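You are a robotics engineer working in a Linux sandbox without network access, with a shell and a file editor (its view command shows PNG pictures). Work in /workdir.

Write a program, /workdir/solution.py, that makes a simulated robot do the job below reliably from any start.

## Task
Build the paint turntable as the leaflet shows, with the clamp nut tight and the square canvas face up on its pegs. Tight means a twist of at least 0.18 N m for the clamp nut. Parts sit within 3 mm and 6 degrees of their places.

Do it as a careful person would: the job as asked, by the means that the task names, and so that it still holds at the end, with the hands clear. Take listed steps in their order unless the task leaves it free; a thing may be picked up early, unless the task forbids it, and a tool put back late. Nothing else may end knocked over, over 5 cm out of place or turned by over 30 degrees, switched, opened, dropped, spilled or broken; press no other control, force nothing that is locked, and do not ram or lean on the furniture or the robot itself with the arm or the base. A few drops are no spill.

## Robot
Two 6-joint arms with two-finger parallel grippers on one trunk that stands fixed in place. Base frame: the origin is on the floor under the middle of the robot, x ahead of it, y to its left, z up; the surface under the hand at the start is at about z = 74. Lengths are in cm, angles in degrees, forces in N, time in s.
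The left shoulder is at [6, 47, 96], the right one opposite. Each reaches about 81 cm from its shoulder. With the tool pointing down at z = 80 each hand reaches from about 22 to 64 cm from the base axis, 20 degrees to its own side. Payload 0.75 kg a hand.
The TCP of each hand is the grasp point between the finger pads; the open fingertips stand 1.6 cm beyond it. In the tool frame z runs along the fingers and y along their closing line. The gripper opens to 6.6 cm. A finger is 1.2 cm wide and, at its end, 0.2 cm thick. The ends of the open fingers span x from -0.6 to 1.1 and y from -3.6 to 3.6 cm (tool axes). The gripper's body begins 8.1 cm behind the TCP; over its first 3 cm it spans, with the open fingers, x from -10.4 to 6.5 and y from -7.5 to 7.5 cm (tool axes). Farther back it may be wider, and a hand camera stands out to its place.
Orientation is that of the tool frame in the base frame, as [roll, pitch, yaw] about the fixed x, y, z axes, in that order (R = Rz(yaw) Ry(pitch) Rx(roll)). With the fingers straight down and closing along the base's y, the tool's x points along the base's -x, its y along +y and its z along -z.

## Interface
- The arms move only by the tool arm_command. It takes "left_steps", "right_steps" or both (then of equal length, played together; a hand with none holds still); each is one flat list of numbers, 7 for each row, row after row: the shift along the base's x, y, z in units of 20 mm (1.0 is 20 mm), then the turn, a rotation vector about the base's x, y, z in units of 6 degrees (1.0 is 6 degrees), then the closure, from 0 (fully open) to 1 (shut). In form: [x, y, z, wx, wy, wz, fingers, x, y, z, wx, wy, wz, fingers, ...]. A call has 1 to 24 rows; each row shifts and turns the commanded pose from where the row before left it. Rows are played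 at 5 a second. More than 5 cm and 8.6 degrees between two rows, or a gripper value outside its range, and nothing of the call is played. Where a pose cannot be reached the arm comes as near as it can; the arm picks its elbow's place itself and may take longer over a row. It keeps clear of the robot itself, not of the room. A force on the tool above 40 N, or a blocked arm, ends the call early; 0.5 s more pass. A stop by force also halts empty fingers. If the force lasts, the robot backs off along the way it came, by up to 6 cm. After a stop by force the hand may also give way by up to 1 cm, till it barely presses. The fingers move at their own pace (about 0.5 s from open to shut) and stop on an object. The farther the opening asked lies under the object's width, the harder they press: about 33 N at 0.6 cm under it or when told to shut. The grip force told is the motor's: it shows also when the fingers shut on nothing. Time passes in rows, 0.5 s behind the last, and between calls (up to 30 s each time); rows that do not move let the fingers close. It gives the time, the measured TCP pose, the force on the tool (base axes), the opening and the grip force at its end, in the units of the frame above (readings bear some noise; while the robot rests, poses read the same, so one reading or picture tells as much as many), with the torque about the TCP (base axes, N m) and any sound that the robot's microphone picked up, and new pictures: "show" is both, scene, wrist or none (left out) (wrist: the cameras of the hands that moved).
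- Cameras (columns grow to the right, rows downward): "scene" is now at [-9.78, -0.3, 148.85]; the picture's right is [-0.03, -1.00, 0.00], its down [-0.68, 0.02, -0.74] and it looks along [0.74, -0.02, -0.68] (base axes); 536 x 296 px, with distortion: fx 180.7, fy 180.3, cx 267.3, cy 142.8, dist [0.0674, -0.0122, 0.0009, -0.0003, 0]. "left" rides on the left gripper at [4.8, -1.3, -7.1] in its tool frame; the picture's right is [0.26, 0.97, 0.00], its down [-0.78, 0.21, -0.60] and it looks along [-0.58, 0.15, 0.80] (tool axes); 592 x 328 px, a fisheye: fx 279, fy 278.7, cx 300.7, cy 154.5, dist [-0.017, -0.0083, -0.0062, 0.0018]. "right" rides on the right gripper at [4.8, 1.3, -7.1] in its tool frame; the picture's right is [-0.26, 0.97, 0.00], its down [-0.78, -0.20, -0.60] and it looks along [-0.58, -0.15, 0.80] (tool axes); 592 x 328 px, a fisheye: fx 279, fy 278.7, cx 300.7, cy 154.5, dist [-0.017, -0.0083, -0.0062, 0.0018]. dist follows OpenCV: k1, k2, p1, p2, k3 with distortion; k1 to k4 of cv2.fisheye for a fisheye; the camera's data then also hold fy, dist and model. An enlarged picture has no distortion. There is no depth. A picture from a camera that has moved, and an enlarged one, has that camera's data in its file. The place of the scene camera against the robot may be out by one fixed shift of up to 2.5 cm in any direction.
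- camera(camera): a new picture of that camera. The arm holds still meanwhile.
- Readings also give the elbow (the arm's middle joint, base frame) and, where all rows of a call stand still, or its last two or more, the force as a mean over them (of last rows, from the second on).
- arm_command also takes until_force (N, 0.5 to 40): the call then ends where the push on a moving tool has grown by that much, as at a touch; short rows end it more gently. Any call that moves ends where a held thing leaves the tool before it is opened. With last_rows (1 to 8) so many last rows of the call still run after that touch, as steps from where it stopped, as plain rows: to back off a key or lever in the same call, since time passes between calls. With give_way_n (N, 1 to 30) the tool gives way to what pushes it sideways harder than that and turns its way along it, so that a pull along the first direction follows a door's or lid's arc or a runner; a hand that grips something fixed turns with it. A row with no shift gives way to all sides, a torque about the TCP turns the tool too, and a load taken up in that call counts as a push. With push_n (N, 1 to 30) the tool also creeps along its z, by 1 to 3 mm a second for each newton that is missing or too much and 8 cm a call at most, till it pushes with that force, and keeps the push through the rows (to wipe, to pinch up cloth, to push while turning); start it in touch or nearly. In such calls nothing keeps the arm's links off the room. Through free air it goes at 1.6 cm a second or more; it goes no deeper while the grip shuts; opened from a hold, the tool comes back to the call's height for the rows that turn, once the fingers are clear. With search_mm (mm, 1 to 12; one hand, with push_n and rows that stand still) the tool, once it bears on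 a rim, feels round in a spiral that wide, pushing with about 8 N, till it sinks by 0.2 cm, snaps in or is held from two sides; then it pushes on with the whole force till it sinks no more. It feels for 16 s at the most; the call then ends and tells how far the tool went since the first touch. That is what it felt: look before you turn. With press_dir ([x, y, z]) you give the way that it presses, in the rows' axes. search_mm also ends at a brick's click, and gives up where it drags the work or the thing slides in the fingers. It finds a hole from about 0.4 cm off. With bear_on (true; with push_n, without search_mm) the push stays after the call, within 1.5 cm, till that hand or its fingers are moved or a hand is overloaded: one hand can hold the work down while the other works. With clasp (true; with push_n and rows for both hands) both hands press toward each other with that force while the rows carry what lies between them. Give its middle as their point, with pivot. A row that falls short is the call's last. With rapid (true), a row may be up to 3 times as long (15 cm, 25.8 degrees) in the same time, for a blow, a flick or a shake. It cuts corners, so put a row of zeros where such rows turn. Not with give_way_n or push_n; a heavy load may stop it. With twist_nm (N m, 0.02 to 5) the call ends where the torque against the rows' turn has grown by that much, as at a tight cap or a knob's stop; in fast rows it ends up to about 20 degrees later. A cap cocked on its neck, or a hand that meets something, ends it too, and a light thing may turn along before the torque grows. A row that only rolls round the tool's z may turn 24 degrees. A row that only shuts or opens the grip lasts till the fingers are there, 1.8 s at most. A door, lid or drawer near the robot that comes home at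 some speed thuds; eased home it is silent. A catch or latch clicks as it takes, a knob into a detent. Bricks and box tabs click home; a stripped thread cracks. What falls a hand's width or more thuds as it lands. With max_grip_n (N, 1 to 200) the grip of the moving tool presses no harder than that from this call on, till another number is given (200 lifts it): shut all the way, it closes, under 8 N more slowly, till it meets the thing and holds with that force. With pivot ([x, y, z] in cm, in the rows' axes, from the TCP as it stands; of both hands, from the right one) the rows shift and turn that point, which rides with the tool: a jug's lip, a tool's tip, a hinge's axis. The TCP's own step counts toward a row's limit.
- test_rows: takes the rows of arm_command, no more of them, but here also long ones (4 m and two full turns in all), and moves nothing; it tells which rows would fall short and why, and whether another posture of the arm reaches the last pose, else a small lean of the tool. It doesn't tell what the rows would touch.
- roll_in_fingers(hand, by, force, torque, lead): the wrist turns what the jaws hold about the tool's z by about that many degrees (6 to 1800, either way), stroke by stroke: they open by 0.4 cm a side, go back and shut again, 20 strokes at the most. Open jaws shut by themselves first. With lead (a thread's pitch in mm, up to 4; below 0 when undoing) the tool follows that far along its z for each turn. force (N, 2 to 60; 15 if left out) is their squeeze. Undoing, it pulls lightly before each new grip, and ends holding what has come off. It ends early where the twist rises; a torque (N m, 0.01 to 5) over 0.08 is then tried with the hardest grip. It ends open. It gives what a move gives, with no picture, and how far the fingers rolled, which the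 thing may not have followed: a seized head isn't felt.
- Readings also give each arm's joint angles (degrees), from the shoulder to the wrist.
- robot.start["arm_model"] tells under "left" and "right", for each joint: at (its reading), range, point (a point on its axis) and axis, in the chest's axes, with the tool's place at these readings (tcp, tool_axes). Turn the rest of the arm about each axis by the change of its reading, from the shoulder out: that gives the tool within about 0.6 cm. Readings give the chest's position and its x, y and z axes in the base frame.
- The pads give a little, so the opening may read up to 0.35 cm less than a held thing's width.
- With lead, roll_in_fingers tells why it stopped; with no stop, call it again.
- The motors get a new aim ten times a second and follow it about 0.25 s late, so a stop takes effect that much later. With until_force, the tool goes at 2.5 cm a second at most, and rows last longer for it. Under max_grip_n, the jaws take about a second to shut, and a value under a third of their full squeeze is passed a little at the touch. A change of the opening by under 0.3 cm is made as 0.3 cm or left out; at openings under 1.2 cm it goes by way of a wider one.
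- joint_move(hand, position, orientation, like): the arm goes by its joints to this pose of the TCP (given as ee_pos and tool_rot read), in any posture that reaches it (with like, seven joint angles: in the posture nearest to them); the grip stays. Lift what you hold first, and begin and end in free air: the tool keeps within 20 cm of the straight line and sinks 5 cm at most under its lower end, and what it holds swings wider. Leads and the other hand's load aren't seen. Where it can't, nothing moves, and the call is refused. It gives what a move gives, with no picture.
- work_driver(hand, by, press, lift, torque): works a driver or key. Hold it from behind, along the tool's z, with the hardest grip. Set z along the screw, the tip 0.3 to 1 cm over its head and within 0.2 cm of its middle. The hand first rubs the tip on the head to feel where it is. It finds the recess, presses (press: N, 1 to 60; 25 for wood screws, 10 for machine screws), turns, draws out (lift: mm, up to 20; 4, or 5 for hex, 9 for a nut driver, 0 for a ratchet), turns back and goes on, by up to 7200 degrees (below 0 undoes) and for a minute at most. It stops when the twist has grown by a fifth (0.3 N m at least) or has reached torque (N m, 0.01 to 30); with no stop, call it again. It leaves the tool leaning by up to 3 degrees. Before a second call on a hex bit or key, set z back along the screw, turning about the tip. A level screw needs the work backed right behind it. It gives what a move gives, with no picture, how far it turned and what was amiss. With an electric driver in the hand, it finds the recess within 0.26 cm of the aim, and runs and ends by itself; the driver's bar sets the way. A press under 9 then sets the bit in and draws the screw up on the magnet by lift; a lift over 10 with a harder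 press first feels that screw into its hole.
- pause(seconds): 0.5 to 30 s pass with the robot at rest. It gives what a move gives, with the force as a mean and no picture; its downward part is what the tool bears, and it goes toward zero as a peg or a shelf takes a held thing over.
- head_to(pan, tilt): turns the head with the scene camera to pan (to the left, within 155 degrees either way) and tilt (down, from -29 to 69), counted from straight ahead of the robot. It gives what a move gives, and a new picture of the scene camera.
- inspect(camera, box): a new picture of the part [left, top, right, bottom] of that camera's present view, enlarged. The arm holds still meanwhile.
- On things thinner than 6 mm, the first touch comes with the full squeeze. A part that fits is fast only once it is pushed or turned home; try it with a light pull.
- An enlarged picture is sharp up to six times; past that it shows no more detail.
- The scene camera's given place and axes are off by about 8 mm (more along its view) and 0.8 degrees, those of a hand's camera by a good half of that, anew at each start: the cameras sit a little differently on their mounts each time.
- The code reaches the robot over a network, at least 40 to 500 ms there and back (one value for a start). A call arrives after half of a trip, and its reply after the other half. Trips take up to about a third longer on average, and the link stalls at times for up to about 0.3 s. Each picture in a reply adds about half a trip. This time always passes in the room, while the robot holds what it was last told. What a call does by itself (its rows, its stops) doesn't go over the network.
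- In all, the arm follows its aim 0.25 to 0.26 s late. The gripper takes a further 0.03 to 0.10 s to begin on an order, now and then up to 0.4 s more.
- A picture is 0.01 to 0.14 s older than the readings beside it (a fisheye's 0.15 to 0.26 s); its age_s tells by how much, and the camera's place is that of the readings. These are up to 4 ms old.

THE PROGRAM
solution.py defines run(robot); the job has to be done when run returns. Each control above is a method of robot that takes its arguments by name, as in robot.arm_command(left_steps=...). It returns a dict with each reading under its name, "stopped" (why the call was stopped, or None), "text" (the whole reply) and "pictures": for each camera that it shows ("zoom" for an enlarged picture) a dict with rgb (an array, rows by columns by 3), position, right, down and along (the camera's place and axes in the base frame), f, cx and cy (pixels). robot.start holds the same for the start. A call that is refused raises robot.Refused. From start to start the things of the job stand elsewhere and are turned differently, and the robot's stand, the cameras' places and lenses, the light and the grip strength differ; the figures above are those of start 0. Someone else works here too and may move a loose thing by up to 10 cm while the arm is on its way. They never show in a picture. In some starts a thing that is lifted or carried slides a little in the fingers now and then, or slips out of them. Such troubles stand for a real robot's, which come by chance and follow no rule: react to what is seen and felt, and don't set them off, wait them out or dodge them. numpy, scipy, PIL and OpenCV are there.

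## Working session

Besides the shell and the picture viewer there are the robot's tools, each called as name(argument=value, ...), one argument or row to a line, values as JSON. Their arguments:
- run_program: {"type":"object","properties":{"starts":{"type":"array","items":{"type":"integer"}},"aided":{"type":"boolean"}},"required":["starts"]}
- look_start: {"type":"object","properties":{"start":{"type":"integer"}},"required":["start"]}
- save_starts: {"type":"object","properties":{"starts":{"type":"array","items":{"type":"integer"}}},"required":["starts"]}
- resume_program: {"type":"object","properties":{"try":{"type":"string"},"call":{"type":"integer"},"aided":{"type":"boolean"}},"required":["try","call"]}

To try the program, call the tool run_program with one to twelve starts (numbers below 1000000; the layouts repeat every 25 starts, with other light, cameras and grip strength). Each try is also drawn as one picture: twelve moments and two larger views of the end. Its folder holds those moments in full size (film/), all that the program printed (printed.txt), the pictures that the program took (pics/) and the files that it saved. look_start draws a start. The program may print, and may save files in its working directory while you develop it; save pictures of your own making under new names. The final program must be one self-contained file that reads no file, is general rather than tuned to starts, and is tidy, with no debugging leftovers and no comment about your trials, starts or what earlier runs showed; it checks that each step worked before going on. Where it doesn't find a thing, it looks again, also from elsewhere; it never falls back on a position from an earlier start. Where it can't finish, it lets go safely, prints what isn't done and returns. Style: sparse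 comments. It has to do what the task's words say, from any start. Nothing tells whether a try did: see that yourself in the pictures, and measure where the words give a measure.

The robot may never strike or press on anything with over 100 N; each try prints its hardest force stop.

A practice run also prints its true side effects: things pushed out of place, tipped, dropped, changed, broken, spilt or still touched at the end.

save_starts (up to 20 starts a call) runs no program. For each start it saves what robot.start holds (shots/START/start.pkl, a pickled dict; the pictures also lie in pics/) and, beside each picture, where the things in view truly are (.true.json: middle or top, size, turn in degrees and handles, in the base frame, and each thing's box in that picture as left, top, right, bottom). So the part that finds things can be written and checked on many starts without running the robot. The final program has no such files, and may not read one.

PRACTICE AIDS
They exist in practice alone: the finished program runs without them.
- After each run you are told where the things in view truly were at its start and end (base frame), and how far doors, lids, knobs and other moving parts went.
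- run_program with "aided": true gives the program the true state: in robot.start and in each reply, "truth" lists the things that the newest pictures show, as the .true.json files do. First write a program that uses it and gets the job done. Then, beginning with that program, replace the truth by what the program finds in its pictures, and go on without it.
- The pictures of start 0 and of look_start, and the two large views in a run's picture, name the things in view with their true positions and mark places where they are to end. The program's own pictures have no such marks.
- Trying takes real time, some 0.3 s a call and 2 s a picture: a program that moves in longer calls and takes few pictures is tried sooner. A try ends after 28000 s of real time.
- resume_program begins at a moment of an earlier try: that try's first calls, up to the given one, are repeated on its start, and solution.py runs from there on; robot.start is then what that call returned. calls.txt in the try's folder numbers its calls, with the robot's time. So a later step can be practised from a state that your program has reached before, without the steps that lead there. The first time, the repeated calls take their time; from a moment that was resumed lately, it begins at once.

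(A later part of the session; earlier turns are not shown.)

```bash
cd /workdir && cat src/i_build.py
```

```text
# ---------------------------------------------------------------- building

Leg = collections.namedtuple("Leg", "thing hand G tool seat by T")


def first(option):
    return option[0]


class Builder(Handler):

    def stages(self, thing):
        """Free places where a part may be set down for another grip."""
        kind, found = thing.kind, []
        spots = [apply(self.base, [x, y, 0]) for x, y in ((-10.5, 5.5), (-11, -1), (-5.5, 10.5), (-7.5, 7.5), (-8, 2), (2, 11))]
        spots += [apply(self.ground.board, [x, y, 0]) for x, y in ((-6, 20), (-5, 29), (-4, 38), (4, 24), (4, 34))]
        tilts = [] if kind is PEG else [np.eye(3)]
        if kind is PEG or kind is HUB and thing.T[2, 2] < 0.7:
            tilts += [turn(EZ * a * DEG) @ kind.rests[-1 if kind is PEG else 1] for a in range(0, 360, 60)]
        if kind.long:
            tilts = [turn(EZ * a * DEG) for a in (0, 45, 90, 135)]
        bodies = [body for body in self.bodies(thing) if body[0] not in (TABLE_MODEL, BOARD_MODEL, PLATE_MODEL)]
        for R in tilts:
            fitting = []
            for spot in spots:
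                T = self.ground.dropped(kind, pose(spot - R @ kind.middle, R))
                cloud = apply(T, kind.cloud)
                if np.ptp(self.ground.height(cloud * 1.0)) == 0 and clearance(np.c_[cloud, np.full(len(cloud), 1.2)][None], bodies)[0] > 0:
                    fitting.append(T)
            found += fitting if len(tilts) == 1 else fitting[:2] + fitting[2:][-2:]
        return found

    def route(self, kind, goals):
        """The first leg of the cheapest way to bring a part of this kind to any goal (a seat, and a turn of the turntable)."""
        known = {}

        def costs(node, hand, thing):
            if (id(node), hand) not in known:
                seat, by, T = node
                known[id(node), hand] = self.ways(hand, kind, T, 0.6 if seat else 1.2, None, thing, by)
            return known[id(node), hand]

        def legs(a, b, thing):
            for hand in self.hands:
                if np.isfinite(costs(a, hand, thing)[0]).any():
                    put, tools = costs(b, hand, thing)
                    total = costs(a, hand, thing)[0] + (1.5 * put + self.bother(hand, *b) if b[0] else put + 1.5)
                    yield total.min(), Leg(thing, hand, kind.grasps[total.argmin()], tools[total.argmin()], *b)

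        ends = [(seat, by, self.place_of(seat, by)) for seat, by in goals]
        starts = [(thing, (None, 0.0, thing.T)) for thing in self.found(kind)]
        best = min([option for thing, start in starts for end in ends for option in legs(start, end, thing)] + [(np.inf, None)], key=first)
        if best[0] < 4.5 or not starts or kind not in LOOSE:
            return best[1]
        thing, start = min(starts, key=lambda item: min(costs(item[1], hand, item[0])[0].min() for hand in self.hands))
        waiting = [(None, 0.0, T) for T in self.stages(thing)]
        reached, (cost, leg, node) = {}, (0.0, None, start)
        while cost + 1.5 < best[0]:
            for other in waiting:
                for more, step in legs(node, other, thing):
                    if cost + more < reached.get(id(other), (np.inf,))[0]:
                        reached[id(other)] = cost + more, leg or step, other
            if not reached:
                break
            cost, leg, node = reached.pop(id(min(reached.values(), key=first)[2]))
            waiting = [other for other in waiting if other is not node]
            best = min([best] + [(cost + more, leg) for end in ends for more, _ in legs(node, end, thing)], key=first)
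        print('route', best[0], len(known))  #dev
        return best[1]

    def snatch(self, thing):
        """A leg that takes a part by any grasp, only to set it down elsewhere."""
        grasps = thing.kind.grasps + SLANTING_GRASPS.get(thing.kind, [])
        slant = 0.15 * np.maximum(np.arange(len(grasps)) - len(thing.kind.grasps), 0)
        totals = [(self.ways(hand, thing.kind, thing.T, 1.2, grasps, thing)[0] + slant, hand) for hand in self.hands]
        total, hand = min(totals, key=lambda item: item[0].min())
        print('snatch', thing.kind.name, total)  #dev
        return Leg(thing, hand, grasps[total.argmin()], None, None, 0.0, None) if np.isfinite(total.min()) else None

    def detour(self, thing):
        """A leg that sets aside a part which has no way to its seat, or else a neighbour that hinders the hand."""
        leg, things = self.snatch(thing), self.things
        neighbours = [other for other in things if other is not thing and other.kind in LOOSE]
        for other in sorted(neighbours, key=lambda other: np.linalg.norm(other.middle - thing.middle))[:3]:
            if leg is None:
                self.things = [kept for kept in things if kept is not other]
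                hinders, self.things = self.snatch(thing), things
                leg = hinders and self.snatch(other)
        return leg

    def rakings(self, hand, thing):
        """Ways for shut fingers to draw one end of a lying arm toward the shoulder: cost, and tool poses."""
        end = min((apply(thing.T, [x, 0, ARM_HEIGHT / 2]) for x in (-7.4, 7.4)), key=lambda end: np.linalg.norm(end - hand.shoulder))
        way = flat(heading(thing.T[:3, 0]) + np.pi / 2)
        way *= np.sign(way @ (hand.shoulder - end))
        tips = end + np.outer(np.linspace(-3.3, 2.1, 10), way)
        tips[:, 2] = [self.ground.height(tip + lattice(0.9, 0.9, 0.9, 0)).max() + 0.48 for tip in tips]
        for lean, swivel, roll in itertools.product(range(0, 40, 3), (-30, -15, 0, 15, 30), (-90, 0, 90)):
            R = tool_axes(heading(end - hand.shoulder) + swivel * DEG, lean * DEG) @ about_z(roll * DEG)
            tools = [pose(tip - R @ FINGERTIP, R) for tip in [tips[0] + 4 * EZ, *tips, tips[-1] + 4 * EZ]]
            joints = [hand.joints(T) for T in tools]
            strain = max(hand.strain(q) for q in joints)
            if strain < 1:
                spare, free = self.room(hand, joints, hand.shape(0.0), self.standing() + self.rotor_bodies(), self.lying(thing))
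                behind, = self.room(hand, joints[:2], hand.shape(0.0), [(thing.kind.solid, thing.T)])
                if min(spare.min(), behind.min()) > 0:
                    yield 2 * strain - 4 * R[:, 2] @ way + 3 * ramp(free.min(), 1.0, -0.5) + ramp(behind.min(), 0.8, 0.1), tools

    def rake(self, thing):
        """Swings an arm that no grip can reach into a better place."""
        kind, hand = thing.kind, min(self.hands, key=lambda hand: np.linalg.norm(thing.middle - hand.shoulder))
        self.hover(hand, thing.middle, 9)
        before = thing.middle
        if not self.spot(hand.look(), thing, 13):
            self.ghosts.append(thing)
            raise Trouble(f"the {kind.name} is not where it was")
        if np.linalg.norm(thing.middle - before) > 2:
            return
        cost, tools = min([*self.rakings(hand, thing), (np.inf, None)], key=first)
        print('rake', cost, tools and tools[1])  #dev
        if tools is None:
            raise Trouble(f"the {kind.name} is out of reach")
        hand.closure = 1.0
        self.travel(hand, tools[0])
        hand.settle(tools[1], 0.15, weight=(1, 1, 1.5, 1, 1, 1), tries=4)
        hand.go(*tools[2:-1], step=1.0, free=False)
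        hand.go(shifted(tools[-3], 0.3 * EZ), tools[-1], step=1.5)
        self.survey()

    def set_aside(self, hand):
        """Sets the held part down on any free place, as level as the grip allows."""
        kind, options = hand.held.kind, [(np.inf, None, None)]
        for T, roll in itertools.product(self.stages(Thing(kind, hand.T @ hand.held.T)), (0, -10, 10, -20, 20, -32, 32)):
            T = self.ground.dropped(kind, T @ pose(R=turn(EX * roll * DEG)))
            (cost,), (tool,) = self.ways(hand, kind, T, 0.9 + hand.crooked(), [inv(hand.held.T)])
            options.append((cost + abs(roll) / 10, T, tool))
        cost, T, tool = min(options, key=first)
        print('set aside', cost, T)  #dev
        if np.isinf(cost):
            raise Trouble(f"there is no place to set the {kind.name} down")
        self.put_down(hand, T, tool)

    def bother(self, hand, seat, by, T):
        """The further cost of a goal: for turning the turntable, for a hole that the nut hides, and for a wall's slant."""
        outward, home = (point - self.base[:3, 3] for point in (T[:3, 3], hand.shoulder))
        behind = seat.kind is PEG and abs(wrap(heading(outward) - heading(home))) > 125 * DEG
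        return (0.7 + 0.2 * abs(by)) * (by != 0) + 2 * behind + 3 * angle_between(seat.T[:3, 2], EZ) * (seat.kind is WALL)

    def goals(self, seats):
        """For each eighth of a turn the seat that gets there soonest, and the turn that it takes."""
        kind, found = seats[0].kind, {}
        period = 8 if kind is PEG else 4 if kind.long else 2
        for k in (0, 1, -1, 2, -2, 3, -3, 4):
            for seat in seats:
                found.setdefault((round(heading(seat.T[:3, 0]) / (45 * DEG)) + k) % period, (seat, k * 45 * DEG))
        return list(found.values())

    def fetch(self, seats):
        """Takes a part so that it can be put in one of the seats, turning the turntable or changing the grip on the way."""
        kind, turns = seats[0].kind, 2 * (seats[0].kind in (BLUE, WASHER, NUT, PEG))
        if self.leg and self.leg.hand.held:
            return self.leg
        for _ in range(10):
            if kind in LOOSE and not self.found(kind):
                self.hunt(kind)
            if not self.found(kind):
                self.ghosts = []
                raise Trouble(f"the {kind.name} is not to be found")
            leg = self.route(kind, self.goals(seats) if turns else [(seat, 0.0) for seat in seats])
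            if leg is None and kind in LOOSE:
                leg = self.detour(self.found(kind)[0])
            if leg is None and kind in (YELLOW, BLUE):
                self.rake(self.found(kind)[0])
                continue
            if leg is None and not turns:
                raise Trouble(f"the {kind.name} is out of reach")
            if leg: print('leg', kind.name, leg.hand.name, leg.G[:3,3], *(() if leg.T is None else ('lean %.0f' % np.degrees(angle_between(leg.tool[:3,2],-EZ)), bool(leg.seat), np.degrees(leg.by), leg.T[:3,3])))  #dev
            if leg is None or leg.by:
                self.turn_to(heading(self.rotor[:3, 0]) + (leg.by if leg else 40 * DEG), 8 * DEG)
                turns -= 1
                continue
            if kind in LOOSE:
                self.park(self.other(leg.hand))
            if not self.pick(leg.hand, leg.thing, leg.G):
                continue
            if leg.T is None or leg.hand.crooked():
                self.set_aside(leg.hand)
            elif leg.seat is None:
                self.put_down(leg.hand, leg.T, leg.tool)
            else:
                self.leg = leg
                return leg
        raise Trouble(f"the {kind.name} cannot be taken")

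    def place_of(self, seat, by=0.0):
        return self.base @ self.rotor @ spin(by) @ seat.T if seat.turning else self.base @ seat.T

    def measure(self, hand, seat):
        """Measures the held part and its seat in the same pictures."""
        kind, T = hand.held.kind, hand.T @ hand.held.T
        if kind not in LOOSE:
            views = self.witnesses()
            self.last_view, self.last_wide = views[0], views[-1]  #dev
            if self.check_load(hand, views, self.rotor_bodies() + self.fixed_bodies() + self.lying(), 0.3, 2 * DEG) < 0.3:
                raise Trouble(f"the {kind.name} is not to be seen in the fingers")
            self.last_view, self.last_wide = views[0], views[-1]  #dev
            return
        mouth = apply(self.place_of(seat), EZ * seat.catch)
        part = lattice(1.8, 1.8, 1.8, 0) + kind.middle if kind.long else kind.solid.bounds.corners * 1.2
        wide, near = hand.look(), hand.look(np.vstack([apply(T, part), mouth + lattice(1.5, 1.5, 1.5, 0)]))
        self.check_load(hand, [wide, near] if kind.long else [near], self.rotor_bodies())
        self.check_base(hand, [wide] if seat.turning else [wide, near])
        if seat.turning:
            self.check_rotor(hand, [near] if len(self.on_rotor) == 1 else [wide, near], 10 * DEG)
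        self.last_view, self.last_wide = near, wide  #dev

    def aim(self, hand, seat):
        """The tool pose that seats the held part, how high the part stands over its seat, and whether it is in."""
        self.measure(hand, seat)
        self.note('', hand, seat)  #dev
        tool = self.aimed(hand, self.place_of(seat))
        feet = apply(hand.held.T, seat.kind.feet)
        misses = (apply(hand.T, feet) - apply(tool, feet)) @ level(self.place_of(seat), 0)[:3, :3]
        height = misses[:, 2].max()
        return tool, height, height < seat.safe and (np.abs(misses[:, :2]) < seat.within).all()

    def insert(self, hand, seat, tool):
        """Sets the held part into its seat. It is lifted and aimed anew when it lands on the rim, but never once it is in."""
        self.travel(hand, shifted(self.aimed(hand, self.place_of(seat), tool), EZ * (seat.entry + (1.8 if seat.kind in LOOSE else 2.8))))
        if seat.kind in (PEG, WASHER):
            hand.fingers(0, LIGHT_GRIP)
        tool, probe = self.aim(hand, seat)[0], max(seat.rest, seat.safe - 0.5)
        if seat.entry > seat.catch:
            hand.settle(shifted(tool, EZ * (seat.entry + 0.5)), 0.14, hand.held.T[:3, 3])
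            self.lower(hand, shifted(tool, EZ * (seat.catch + 0.45)), seat.entry - seat.catch - 0.45)
        for attempt in range(12):
            if attempt or seat.entry == seat.catch:
                hand.settle(shifted(tool, EZ * (seat.catch + 0.45)), 0.12, hand.held.T[:3, 3], (1, 1, 0.3) + seat.kind.lever)
            tool = self.aim(hand, seat)[0]
            aside = flat(2.4 * attempt) * 0.035 * np.sqrt(attempt) * (attempt > 1)
            self.lower(hand, shifted(tool, aside + probe * EZ), seat.catch - probe)
            tool, height, entered = self.aim(hand, seat)
            if entered:
                if height > seat.rest + 0.2:
                    self.lower(hand, shifted(tool, seat.rest * EZ), height)
                return
        raise Trouble(f"the {seat.kind.name} does not go in")

    def note(self, *what):  #dev
        pass  #dev
  #dev
    def shoves(self, hand, by):
        """Ways for shut fingers to push an arm round by an angle: cost, and tool poses from behind the arm to its end."""
        way, shape = np.sign(by), hand.shape(0.0)
        bare = shape * [1, 1, 1, 0]
        still = self.standing() + self.lying()
        arms = [heading(self.base[:3, :3] @ self.rotor[:3, :3] @ thing.T[:3, 0]) + side
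                for thing in self.on_rotor if thing.kind.long for side in (0, np.pi)]
        for arm, lean, swivel in itertools.product(arms, (0, 12, 24, 36), (0, -25, 25)):
            R = tool_axes(heading(self.base[:3, 3] - hand.shoulder) + swivel * DEG, lean * DEG)

            def tool(angle):
                return pose(apply(self.base, 5.0 * EZ) + 7.7 * flat(angle) - R @ FINGERTIP, R)

            ends = [hand.joints(tool(arm + by - way * a * DEG)) for a in range(42, 5, -2)]
            if max(hand.strain(ends[0]), hand.strain(ends[-1])) > 1:
                continue
            touching = self.room(hand, ends, bare, self.rotor_bodies(by))[0] < 0
            lag = (43 - 2 * touching.argmax()) * DEG
            turned = np.linspace(-way * 12 * DEG, by, int(abs(by) / (10 * DEG)) + 3)
            tools = [tool(arm + a - way * lag) for a in turned]
            joints = [hand.joints(T) for T in tools]
            strain = max(hand.strain(q) for q in joints + [hand.joints(shifted(tools[k], 6 * EZ)) for k in (0, -1)])
            if touching[0] or not touching.any() or strain > 1:
                continue
            ahead = [self.room(hand, [q], shape, self.rotor_bodies(a + way * 12 * DEG))[0] for q, a in zip(joints, turned)]
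            spare = min(self.room(hand, joints, shape, still)[0].min(), np.min(ahead))
            if spare > 0.2:
                yield 3 * strain + lean / 40 + 2 * ramp(spare, 1.0, 0.2) + 2 * lag, tools

    def sight_rotor(self, hand, scope):
        """Measures the turntable, and tells its two arms apart by their colours."""
        view = hand.look()
        self.check_base(hand, [view])
        if len(self.on_rotor) == 1:
            view = hand.look(apply(self.base @ self.rotor, HUB_MODEL.bounds.corners))
        score = self.check_rotor(hand, [view], scope if len(self.on_rotor) == 2 else min(scope, 46 * DEG))
        if len(self.on_rotor) > 2:
            along = np.array([(x, 0, FLANGE + ARM_HEIGHT) for x in np.arange(-8.4, 8.5, 0.4) if abs(x) > 2])
            blueness = []
            for angle in (0, np.pi / 2):
                uv = view.pixels(apply(self.base @ self.rotor @ spin(angle), along))
                colour = np.log(view.sample(view.rgb, uv[None])[0][view.usable(uv)] + 6.0)
                blueness.append(np.median(colour[:, 2] - colour[:, 0]) if len(colour) > 4 else 0)
            if blueness[0] > blueness[1] + 0.3:
                self.rotor = self.rotor @ spin(np.pi / 2)
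                for thing in self.on_rotor:
                    thing.T = spin(-np.pi / 2 * (thing.kind is PEG)) @ thing.T
        return score

    def turn_to(self, angle, within, period=2 * np.pi):
        """Pushes the turntable round till its yellow arm points the given way."""
        for _ in range(9):
            by = wrap(angle - heading(self.rotor[:3, 0]), period)
            if abs(by) < within:
                return
            by = np.clip(by, -100 * DEG, 100 * DEG)
            options = [(*shove, hand) for hand in self.hands for shove in self.shoves(hand, by)]
            if not options:
                raise Trouble("no hand can push the turntable round")
            cost, tools, hand = min(options, key=lambda option: option[0])
            print('shove', np.degrees(by), hand.name, cost, len(options))  #dev
            self.park(self.other(hand))
            hand.closure = 1.0
            self.travel(hand, shifted(tools[0], 6 * EZ))
            hand.go(*tools, step=1.2, free=False)
            hand.go(nudged(tools[-1], 0.7 * offset(tools[-2], tools[-1])), shifted(tools[-2], 7 * EZ), step=1.5, free=False)
            self.rotor = self.rotor @ spin(by)
            hand.fingers(OPENING)
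            self.sight_rotor(hand, 44 * DEG)
        raise Trouble("the turntable does not stay where it is turned")
```

```bash
cd /workdir && cat src/j_nut.py src/k_panels.py src/l_job.py
```

```text
# ---------------------------------------------------------------- the clamp nut

QUARTER = np.pi / 2
PITCH, TIGHT = 0.125, 0.29
PUSHER, CRANK_LEVEL, CRANK_RADIUS, CRANK_RISE = np.array([0.2, 0, 0.3]), 5.9, 7.2, 3.3
SWEPT_MODEL = Solid([Round(HUB_SEAT + FLANGE, HUB_SEAT + FLANGE + ARM_HEIGHT, ARM_HALF + 0.2)])
Push = collections.namedtuple("Push", "home lean swivel roll end")


class Fitter(Builder):

    def sight_part(self, hand, seat, highest):
        """A part as it hangs at its seat, and how high."""
        kind, place = seat.kind, self.place_of(seat)
        part = lattice(2.5, 2.5, 2.5, 0) + kind.middle if kind.long else kind.solid.bounds.corners * 1.2
        wide, near = hand.look(), hand.look(np.vstack([apply(shifted(place, EZ * z), part) for z in (-0.5, highest)]))
        self.check_base(hand, [wide])
        if self.on_rotor:
            self.check_rotor(hand, [wide, near], 20 * DEG)
        place, views = self.place_of(seat), [wide, near] if kind.long else [near]
        screen = Group(self.rotor_bodies() + [(HAND_MODEL, self.other(hand).T)])
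        shifts = np.array([EZ * z for z in np.arange(-0.1, highest, 0.05)])
        starts = [place] + search(near, kind.solid, [place], shifts, int(near.f[0] / 150) + 1, 3, screen)
        sigma = play(place, place, [0.03, 0.03, 1.0, 0.05, 0.05, 0.03])
        fit = max((Fit(views, kind.solid, T, sigma, (int(near.f[0] / 100) + 4, 4), place, screen) for T in starts), key=lambda f: f.score)
        self.last_view = near  #dev
        return Thing(kind, fit.T, fit.score, True), fit.T[2, 3] - place[2, 3]

    def crank_pose(self, push, angle, rise=0.0, out=0.0):
        """The pusher at an angle round the spindle; it leans the more the farther that is from its shoulder."""
        lean = push.lean + 0.6 * push.lean * (1 - np.cos(angle - push.home))
        R = tool_axes(push.home + np.pi + push.swivel, lean) @ about_z(push.roll)
        return pose(apply(self.anchor, (CRANK_LEVEL + rise) * EZ) + (CRANK_RADIUS + out) * flat(angle) - R @ PUSHER, R)

    def crankings(self, holder, hand, nut):
        """Ways for one hand to hold the nut while the other pushes the arms round: cost, grip and push."""
        still, grips, pushes = self.standing() + self.lying(), [], []
        for G, S in itertools.product(NUT.grasps[-4:], NUT.turns):
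            joints = [holder.joints(shifted(nut @ S @ G, way)) for way in (0 * EZ, 4 * EZ)]
            strain = max(holder.strain(q) for q in joints)
            if strain < 1 and self.room(holder, joints, holder.shape(4.4), still + [(SWEPT_MODEL, self.base)])[0].min() > 0.05:
                grips.append((2 * strain, nut @ S @ G))
        home, shape = heading(hand.shoulder - self.base[:3, 3]), hand.shape(0.0)
        for lean, swivel, roll, end in itertools.product(range(20, 51, 5), (-25, -10, 0, 10, 25), (0, -90, 90, -130, 130), (25, 45, 60, 75)):
            push = Push(home, lean * DEG, swivel * DEG, roll * DEG, home + end * DEG)
            joints = [hand.joints(self.crank_pose(push, push.end - a * DEG, rise)) for a in range(0, 121, 30) for rise in (0, CRANK_RISE)]
            strain = max(hand.strain(q) for q in joints)
            if strain < 1:
                pushes.append((2 * strain + max(70 + swivel - end, 0) / 50, push, joints))
        for cost, push, joints in sorted(pushes, key=first)[:150]:
            points = hand.sweep(joints, shape)
            if clearance(points, still).min() > 0.5:
                for more, grip in sorted(grips, key=first)[:24]:
                    spare = clearance(points, holder.bodies(grip, 4.4)).min()
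                    if spare > 0.5:
                        yield cost + more + 3 * ramp(spare, 3.5, 0.5), grip, push

    def start_stroke(self, hand, push):
        """The way down behind the next arm, the angle at which it ends, and by how much the stroke turns that arm."""
        bare, arm = hand.shape(0.0) * [1, 1, 1, 0], heading((self.base @ self.rotor)[:3, 0])
        q = hand.joints(self.crank_pose(push, push.end))
        lag = next((a for a in np.arange(40, 4, -2) * DEG if self.room(hand, [q], bare, self.rotor_bodies(push.end + a - arm))[0][0] < 0), 0.2)
        by = (push.end + lag - arm - 20 * DEG) % QUARTER + 20 * DEG
        angle = push.end + lag - by - 38 * DEG
        way = [self.crank_pose(push, angle, rise) for rise in (CRANK_RISE, CRANK_RISE, 0)]
        if np.linalg.norm(apply(hand.T, PUSHER) - self.base[:3, 3]) > 18:
            self.travel(hand, way[0])
        return way, angle, by

    def way_back(self, push, angle):
        return [self.crank_pose(push, angle - a * DEG, rise) for a, rise in ((0, 0), (8, 0), (12, CRANK_RISE), (50, CRANK_RISE))]

    def quick_stroke(self, hand, push):
        way, angle, by = self.start_stroke(hand, push)
        arc = [self.crank_pose(push, a) for a in np.linspace(angle, push.end, int((push.end - angle) / (16 * DEG)) + 2)[1:]]
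        hand.go(*way, *arc, *self.way_back(push, push.end), step=2.6)
        self.rotor = self.rotor @ spin(by)

    def gentle_stroke(self, hand, push):
        """A stroke that ends when the nut is tight. Returns the greatest twist that the holding hand felt."""
        holder, (way, angle, by) = self.other(hand), self.start_stroke(hand, push)
        trim, twist, most = np.zeros(2), 0.0, 0.0
        while angle < push.end and most < TIGHT:
            angle = min(angle + (9 if twist > 0.1 else 22) * DEG, push.end)
            hand.go(*way, self.crank_pose(push, angle, *trim), step=2.0, free=False)
            way, at = [], apply(hand.T, PUSHER) - self.anchor[:3, 3]
            trim = np.clip(trim + 0.7 * np.array([CRANK_LEVEL - at[2], CRANK_RADIUS - np.hypot(*at[:2])]), -0.8, 0.8)
            twist = hand.reply[holder.name + "_wrist_torque"][2]
            if twist > 0.2:
                twist = np.mean([self.robot.pause(seconds=0.5)[holder.name + "_wrist_torque"][2] for _ in range(3)])
            most = max(most, twist)
            print('   push %.0f lag %.0f z %.2f r %.2f twist %.2f' % ((push.end - angle) / DEG, wrap(angle - heading(at)) / DEG, at[2], np.hypot(*at[:2]), twist))  #dev
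        short = wrap(push.end - heading(at))
        hand.go(*self.way_back(push, push.end - short - 6 * DEG), step=2.6)
        self.rotor = self.rotor @ spin(by - short)
        self.check_rotor(holder, [holder.look()], 45 * DEG)
        return most

    def tighten(self):
        """Holds the nut still and cranks the arms round under it."""
        for holder in self.right, self.left:
            hand = self.other(holder)
            options = list(self.crankings(holder, hand, self.place_of(NUT_SEAT)))
            if options:
                break
        else:
            raise Trouble("the hands cannot share the room at the nut")
        _, grip, push = min(options, key=first)
        print(holder.name, np.degrees(push) - [0, 0, 0, 0, push.home / DEG])  #dev
        reach = pose(grip[:3, 3] - self.place_of(NUT_SEAT)[:3, 3], grip[:3, :3])
        self.park(hand)
        holder.closure, hand.closure = 1 - 4.5 / OPENING, 1.0
        self.travel(holder, shifted(grip, EZ + 5 * retreat(grip)))
        self.sight_rotor(holder, QUARTER)
        heights, twist = [], 0.0
        while twist < TIGHT:
            nut, height = self.sight_part(holder, NUT_SEAT, 1.2)
            heights.append(height)
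            if nut.score < 0.2 or len(heights) > 4 and heights[-5] - height < 0.1:
                break
            grip = shifted(reach, self.place_of(NUT_SEAT)[:3, 3] + EZ * (height - 0.08))
            holder.settle(grip, 0.1, free=False)
            holder.fingers(0)
            quick = int(np.clip((height - 0.17) / (PITCH / 4), 0, 7))
            for _ in range(quick):
                self.quick_stroke(hand, push)
            for _ in range(3 * (not quick)):
                if twist < TIGHT:
                    twist = max(twist, self.gentle_stroke(hand, push))
            print('crank', heights[-1], quick, twist, self.robot.n)  #dev
            holder.fingers(4.5)
        holder.go(shifted(holder.T, 4.5 * retreat(grip)), step=1.5)
        self.park(hand)
        self.sight_rotor(holder, QUARTER)
        if twist < TIGHT - 0.04 or self.sight_part(holder, NUT_SEAT, 1.2)[1] > 0.2:
            raise Trouble("the clamp nut does not get tight")


# ---------------------------------------------------------------- canvas and walls

CANVAS_LEVEL = FLANGE + ARM_HEIGHT - PIN + SHOULDER


def canvas_seat(side, tilt):
    """The canvas on its pegs, hinged up about the two that lie across from the given side."""
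    hinge = spin((side + 0.5) * QUARTER) @ pose([-5.65, 0, CANVAS_LEVEL])
    return Seat(CANVAS, hinge @ pose(R=about_y(-tilt)) @ pose([5.65, 0, 0]), 1.1, 1.1, 0.5, 0.2)


def wall_seat(side, tilt=0.0):
    """A wall in its slots, or standing in their mouths with its top leaning inward."""
    if not tilt:
        return Seat(WALL, spin(side * QUARTER) @ pose([0, SLOT, PLATE]), 2.8, 2.8, 2.2, 0.2, False)
    return Seat(WALL, spin(side * QUARTER) @ pose([0, SLOT, POST - 0.22], turn(EX * tilt)), 0.3, 0.3, 0.45, -0.05, False, (0.22, 0.3))


CANVAS_SEAT = canvas_seat(0, 0.0)


class Finisher(Fitter):

    def sight_built(self, views, seat, highest):
        """A part as it lies at its seat in pictures from afar."""
        kind, place = seat.kind, self.place_of(seat)
        screen = Group([body for body in self.fixed_bodies() + self.rotor_bodies() + self.lying()
                        if body[0] is not kind.solid or np.linalg.norm(body[1][:3, 3] - place[:3, 3]) > 1])
        pitched = [place @ pose(R=about_y(a * DEG)) for a in ((0, -3, 3, -6, 6) if kind is WALL else (0,))]
        starts = [place] + search(views[0], kind.solid, pitched, lattice(0.15, 0, 0, highest / 2) + EZ * highest / 2, 2, 3, screen)
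        sigma = play(place, place, [0.3 if kind is CANVAS else 0.15] * 2 + [0.6, 0.04, 0.05, 0.05])
        fit = max((Fit(views, kind.solid, T, sigma, (5, 3), place, screen) for T in starts), key=lambda f: f.score)
        self.last_view, self.last_wide = views[0], views[-1]  #dev
        return Thing(kind, fit.T, fit.score, True)

    def canvas_miss(self):
        """The shift and turn by which the canvas misses its place, or None if it is not there."""
        canvas = self.sight_built(self.witnesses(), CANVAS_SEAT, 1.2)
        return offset(canvas.T, self.place_of(CANVAS_SEAT)) if canvas.score > 0.4 else None

    def canvas_lies(self):
        """Whether the canvas lies right. One that lies askew on its pegs is noted, to be taken again."""
        self.things = [thing for thing in self.things if not thing.stray]
        miss = self.canvas_miss()
        if miss is None:
            return False
        if np.hypot(*miss[:2]) < 0.27 and np.hypot(*miss[3:5]) < 2.5 * DEG:
            self.on_rotor.append(Thing(CANVAS, CANVAS_SEAT.T))
            return True
        self.things.append(Thing(CANVAS, shifted(self.place_of(self.leg.seat), miss[:3]), stray=True))
        return False

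    def lay_canvas(self):
        """Lays the canvas on its pegs. It shifts as the fingers open, so they take it again till it lies in the middle."""
        if self.leg and not self.leg.hand.held and self.canvas_lies():
            return
        self.rotor = pose(EZ * HUB_SEAT) @ spin(heading(self.rotor[:3, 0]))
        leg = self.fetch([canvas_seat(side, 9 * DEG) for side in range(4)])
        hand, seat, bias = leg.hand, leg.seat, np.zeros(3)
        self.insert(hand, seat, leg.tool)
        for tries_left in range(5, -1, -1):
            held, goal = hand.held, shifted(self.place_of(seat), bias + seat.rest * EZ)
            hand.settle(self.aimed(hand, goal), 0.07, held.T[:3, 3], (1, 1, 0.7) + CANVAS.lever, 4, False)
            hand.held = None
            for gap in (2.4, 3.2, 4.0):
                hand.fingers(gap)
            miss = self.canvas_miss()
            if miss is None or np.hypot(*miss[:2]) < 0.17 and np.hypot(*miss[3:5]) < 2 * DEG or not tries_left:
                break
            bias = np.clip(bias - 0.8 * miss[:3] * [1, 1, 0], -0.3, 0.3)
            hand.fingers(0, SOFT_GRIP)
            hand.fingers(0)
            hand.held = held
            self.aim(hand, seat)
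        hand.held = held
        self.let_go(hand, 4.4)
        self.things.append(Thing(CANVAS, self.place_of(CANVAS_SEAT), stray=True))
        self.park(hand)
        if not self.canvas_lies():
            raise Trouble("the canvas does not lie right on its pegs")

    def right_wall(self, hand, side):
        """Opens the fingers to a fork and pushes a leaning wall upright, so that it slides down its slots."""
        foot, gap = self.base @ wall_seat(side, 1e-6).T, 1.8
        wall = hand.T @ hand.held.T
        tilt, inward = angle_between(wall[:3, 2], foot[:3, 2]), -np.sign(hand.T[:3, 1] @ foot[:3, 1])
        tip = FINGERTIP + EY * inward * gap / 2
        axis, start = foot[:3, 0], apply(hand.T, FINGERTIP + EY * inward * 0.15)
        for extra in (0, 0.25, 0.5, 0.75, 1.0):
            way = []
            for angle in np.linspace(0, tilt, 9):
                R = turn(axis * angle * extra) @ hand.T[:3, :3]
                way.append(pose(foot[:3, 3] + turn(-axis * angle) @ (start - foot[:3, 3]) - R @ tip, R))
            if hand.strain(hand.joints(way[-1])) < 0.8:
                break
        print('righting', np.degrees(tilt), extra, hand.strain(hand.joints(way[-1])))  #dev
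        hand.held = None
        hand.fingers(gap)
        hand.go(*way, step=1.0, free=False)
        hand.go(shifted(hand.T, retreat(hand.T) * 4.5), step=1.5, free=False)

    def wall_stands(self, side):
        """Whether a wall is down in its slots. One that hangs in them is noted, to be taken again."""
        seat, self.things = wall_seat(side), [thing for thing in self.things if not thing.stray]
        wall = self.sight_built(self.witnesses(), seat, 3.0)
        if wall.score < 0.5:
            return False
        if (apply(inv(self.place_of(seat)) @ wall.T, WALL.feet)[:, 2] < 0.35).all():
            self.on_base.append(Thing(WALL, seat.T))
            return True
        self.things.append(wall)
        return False

    def stand_wall(self, side):
        if self.leg and not self.leg.hand.held and self.wall_stands(side):
            return
        leg = self.fetch([wall_seat(side, tilt * DEG) for tilt in (0, 10, 15, 20, 25, 30)])
        self.insert(leg.hand, leg.seat, leg.tool)
        self.right_wall(leg.hand, side) if leg.seat.T[2, 2] < 0.999 else self.let_go(leg.hand)
        if not self.wall_stands(side):
            raise Trouble("the wall does not stand in its slots")




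# ---------------------------------------------------------------- the job

class Job(Finisher):

    def set_up(self):
        self.find_station()
        self.calibrate()
        self.align_head()
        self.survey()

    def is_home(self, hand, seat, sure):
        """Whether a loose part is seen in its seat. One that hangs above it is noted, to be taken again."""
        part, height = self.sight_part(hand, seat, seat.entry + 0.3)
        home = height < (seat.safe + 0.1 if seat.rest > 0.5 else 0.3)
        if part.score > 0.42 and not home:
            self.things.append(part)
        return part.score > sure and home

    def install(self, seats):
        """Puts a loose part into one of the seats, unless an earlier try left it there, and checks that it stays."""
        leg, kind = self.leg, seats[0].kind
        if leg:
            self.hover(leg.hand, apply(self.place_of(leg.seat), EZ * (leg.seat.entry + 2)))
        if not (leg and self.is_home(leg.hand, leg.seat, 0.42 if self.found(kind) else 0.28)):
            leg = self.fetch(seats)
            self.insert(leg.hand, leg.seat, leg.tool)
            self.let_go(leg.hand)
            if not self.is_home(leg.hand, leg.seat, 0.25):
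                raise Trouble(f"the {kind.name} did not stay in its place")
        self.things = [thing for thing in self.things if thing.kind is not kind or kind.count > 1]
        return leg.seat

    def press_bearing(self):
        """Presses the bearing down its spindle with both fingertips, as upright as the reach allows."""
        options = []
        for hand, lean in itertools.product(self.hands, range(0, 41, 2)):
            R = tool_axes(heading(self.base[:3, 3] - hand.shoulder), lean * DEG)
            tip = np.array([0.2 + 0.5 * min(lean / 6, 1), 0, FINGERTIP[2]])
            strain = max(hand.strain(hand.joints(pose(apply(self.base, z * EZ) - R @ tip, R))) for z in (2.5, 8.5))
            if strain < 0.95:
                options.append((lean / 10 + strain, hand, R, tip))
        _, hand, R, tip = min(options, key=first)
        self.park(self.other(hand))
        hand.closure = 0.0
        self.travel(hand, pose(apply(self.base, 9 * EZ) - R @ tip, R))
        for _ in range(4):
            bearing, height = self.sight_part(hand, BEARING_SEAT, 3.0)
            if bearing.score < 0.25:
                raise Trouble("the bearing is not on its spindle")
            if height < 0.12:
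                self.on_base.append(Thing(BEARING, BEARING_SEAT.T))
                return
            top = apply(self.base, EZ * HUB_SEAT) + 0.08 * flat(heading(self.base[:3, 3] - hand.shoulder)) * (R[2, 2] > -0.99)
            hand.fingers(2.0)
            hand.settle(pose(top + EZ * (height + 0.5) - R @ tip, R), 0.08, tip)
            self.press(hand, R, tip, top, 30)
            hand.go(pose(apply(self.base, 9 * EZ) - R @ tip, R), step=1.5, free=False)
            hand.fingers(OPENING)
        raise Trouble("the bearing does not go down")

    def fit_bearing(self):
        self.install([BEARING_SEAT])
        self.press_bearing()

    def fit_hub(self):
        if self.wanted(HUB):
            self.install([HUB_PLACE])
            self.on_rotor.append(Thing(HUB, pose()))
            self.sight_rotor(self.leg.hand, QUARTER)

    def fit_yellow(self):
        seat = self.install(YELLOW_SEATS)
        self.rotor = self.rotor @ spin(heading(seat.T[:3, 0]))
        self.on_rotor.append(Thing(YELLOW, YELLOW_SEATS[0].T))

    def fit(self, seat):
        self.install([seat])
        self.on_rotor.append(Thing(seat.kind, seat.T))

    def fit_nut(self):
        self.install([NUT_SEAT])
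        self.tighten()
        self.on_rotor.append(Thing(NUT, NUT_SEAT.T))

    def empty_holes(self):
        return [seat for seat in PEG_SEATS
                if not any(thing.kind is PEG and np.linalg.norm(thing.T[:3, 3] - seat.T[:3, 3]) < 1 for thing in self.on_rotor)]

    def count_pegs(self):
        self.park()
        views = [self.witness()]
        seen = [seat for seat in PEG_SEATS for peg in [self.sight_built(views, seat, 0.9)]
                if peg.score > 0.5 and peg.T[2, 3] < self.place_of(seat)[2, 3] + 0.6]
        self.on_rotor = [thing for thing in self.on_rotor if thing.kind is not PEG] + [Thing(PEG, seat.T) for seat in seen]

    def fit_pegs(self):
        while self.empty_holes():
            self.leg = None
            seat = self.install(self.empty_holes())
            self.on_rotor.append(Thing(PEG, seat.T))
        self.turn_to(45 * DEG, 4 * DEG, np.pi)
        self.count_pegs()
        if self.empty_holes():
            raise Trouble("a peg has left its hole")

    def free_hands(self):
        """Draws the hands back. They set down a loose part, but keep hold of a wall or the canvas."""
        for hand in self.hands:
            hand.rest()
            if hand.held and not hand.gripping(hand.held.kind.width):
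                hand.held = None
            if hand.held:
                self.lift(hand, 4.5)
                if hand.held.kind in LOOSE:
                    self.leg = None
                    self.set_aside(hand)
            elif hand.T[2, 3] < BOARD + 18:
                hand.fingers(min(hand.gap + 1, OPENING))
                hand.go(shifted(hand.T, retreat(hand.T) * 4.5), step=1.5, free=False)

    def recover(self):
        """Frees the hands and looks anew at all that may have changed."""
        self.free_hands()
        self.park()
        self.witness()
        if self.on_rotor:
            hand = min(self.hands, key=lambda hand: np.linalg.norm(hand.shoulder - self.base[:3, 3]))
            self.hover(hand, apply(self.base, 8 * EZ), 9)
            self.sight_rotor(hand, QUARTER)
        if not self.wanted(NUT):
            self.count_pegs()
        self.survey()

    def persist(self, step, recover):
        """Does a step, and after a setback tries it again."""
        for attempt in range(9):
            try:
                if attempt:
                    recover()
                step()
                self.leg = None
                return True
            except Exception as trouble:
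                print("Setback:", trouble)
                if not isinstance(trouble, Trouble): import traceback; traceback.print_exc(file=sys.stdout)  #dev
        return False

    def steps(self):
        """For each step what is amiss without it, how it is done, and how the robot recovers from a setback in it."""
        loose = [("the thrust bearing is not pressed home", self.fit_bearing),
                 ("the hub is not fitted", self.fit_hub),
                 ("the yellow arm is not fitted", self.fit_yellow),
                 ("the blue arm is not fitted", lambda: self.fit(BLUE_SEAT)),
                 ("the washer is not fitted", lambda: self.fit(WASHER_SEAT)),
                 ("the clamp nut is not tight", self.fit_nut),
                 ("the pegs are not all in", self.fit_pegs)]
        panels = [("the canvas is not on its pegs", self.lay_canvas),
                  ("the far wall is not in", lambda: self.stand_wall(3)),
                  ("the right wall is not in", lambda: self.stand_wall(2)),
                  ("the left wall is not in", lambda: self.stand_wall(0)),
                  ("the near wall is not in", lambda: self.stand_wall(1))]
        return [(*step, self.recover) for step in loose] + [(*step, self.free_hands) for step in panels]

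    def review(self):
        """What of the finished work is no longer in its place."""
        views = self.witnesses()
        seats = [("the canvas", CANVAS_SEAT)] + [("a wall", wall_seat(side)) for side in range(4)]
        return [f"{name} has left its place" for name, seat in seats for part in [self.sight_built(views, seat, 1.5)]
                if part.score < 0.4 or np.linalg.norm(offset(part.T, self.place_of(seat))[:3]) > 0.5]

    def withdraw(self):
        """Puts back what is still held and parks the hands."""
        self.free_hands()
        if self.right.held:
            self.put_down(self.right, self.leg.thing.T, self.leg.thing.T @ self.leg.G)
        self.park()


def run(robot):
    job = Job(robot)
    steps = job.steps()
    if job.persist(job.set_up, job.free_hands):
        while steps and job.persist(*steps[0][1:]):
            steps.pop(0)
    undone = [step[0] for step in steps]
    if not undone:
        job.persist(lambda: undone.extend(job.review()), job.free_hands)
    if not job.persist(job.withdraw, job.free_hands):
        undone.append("the hands are not clear")
    print("Not done: " + "; ".join(undone) + "." if undone else "The turntable is built.")
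```

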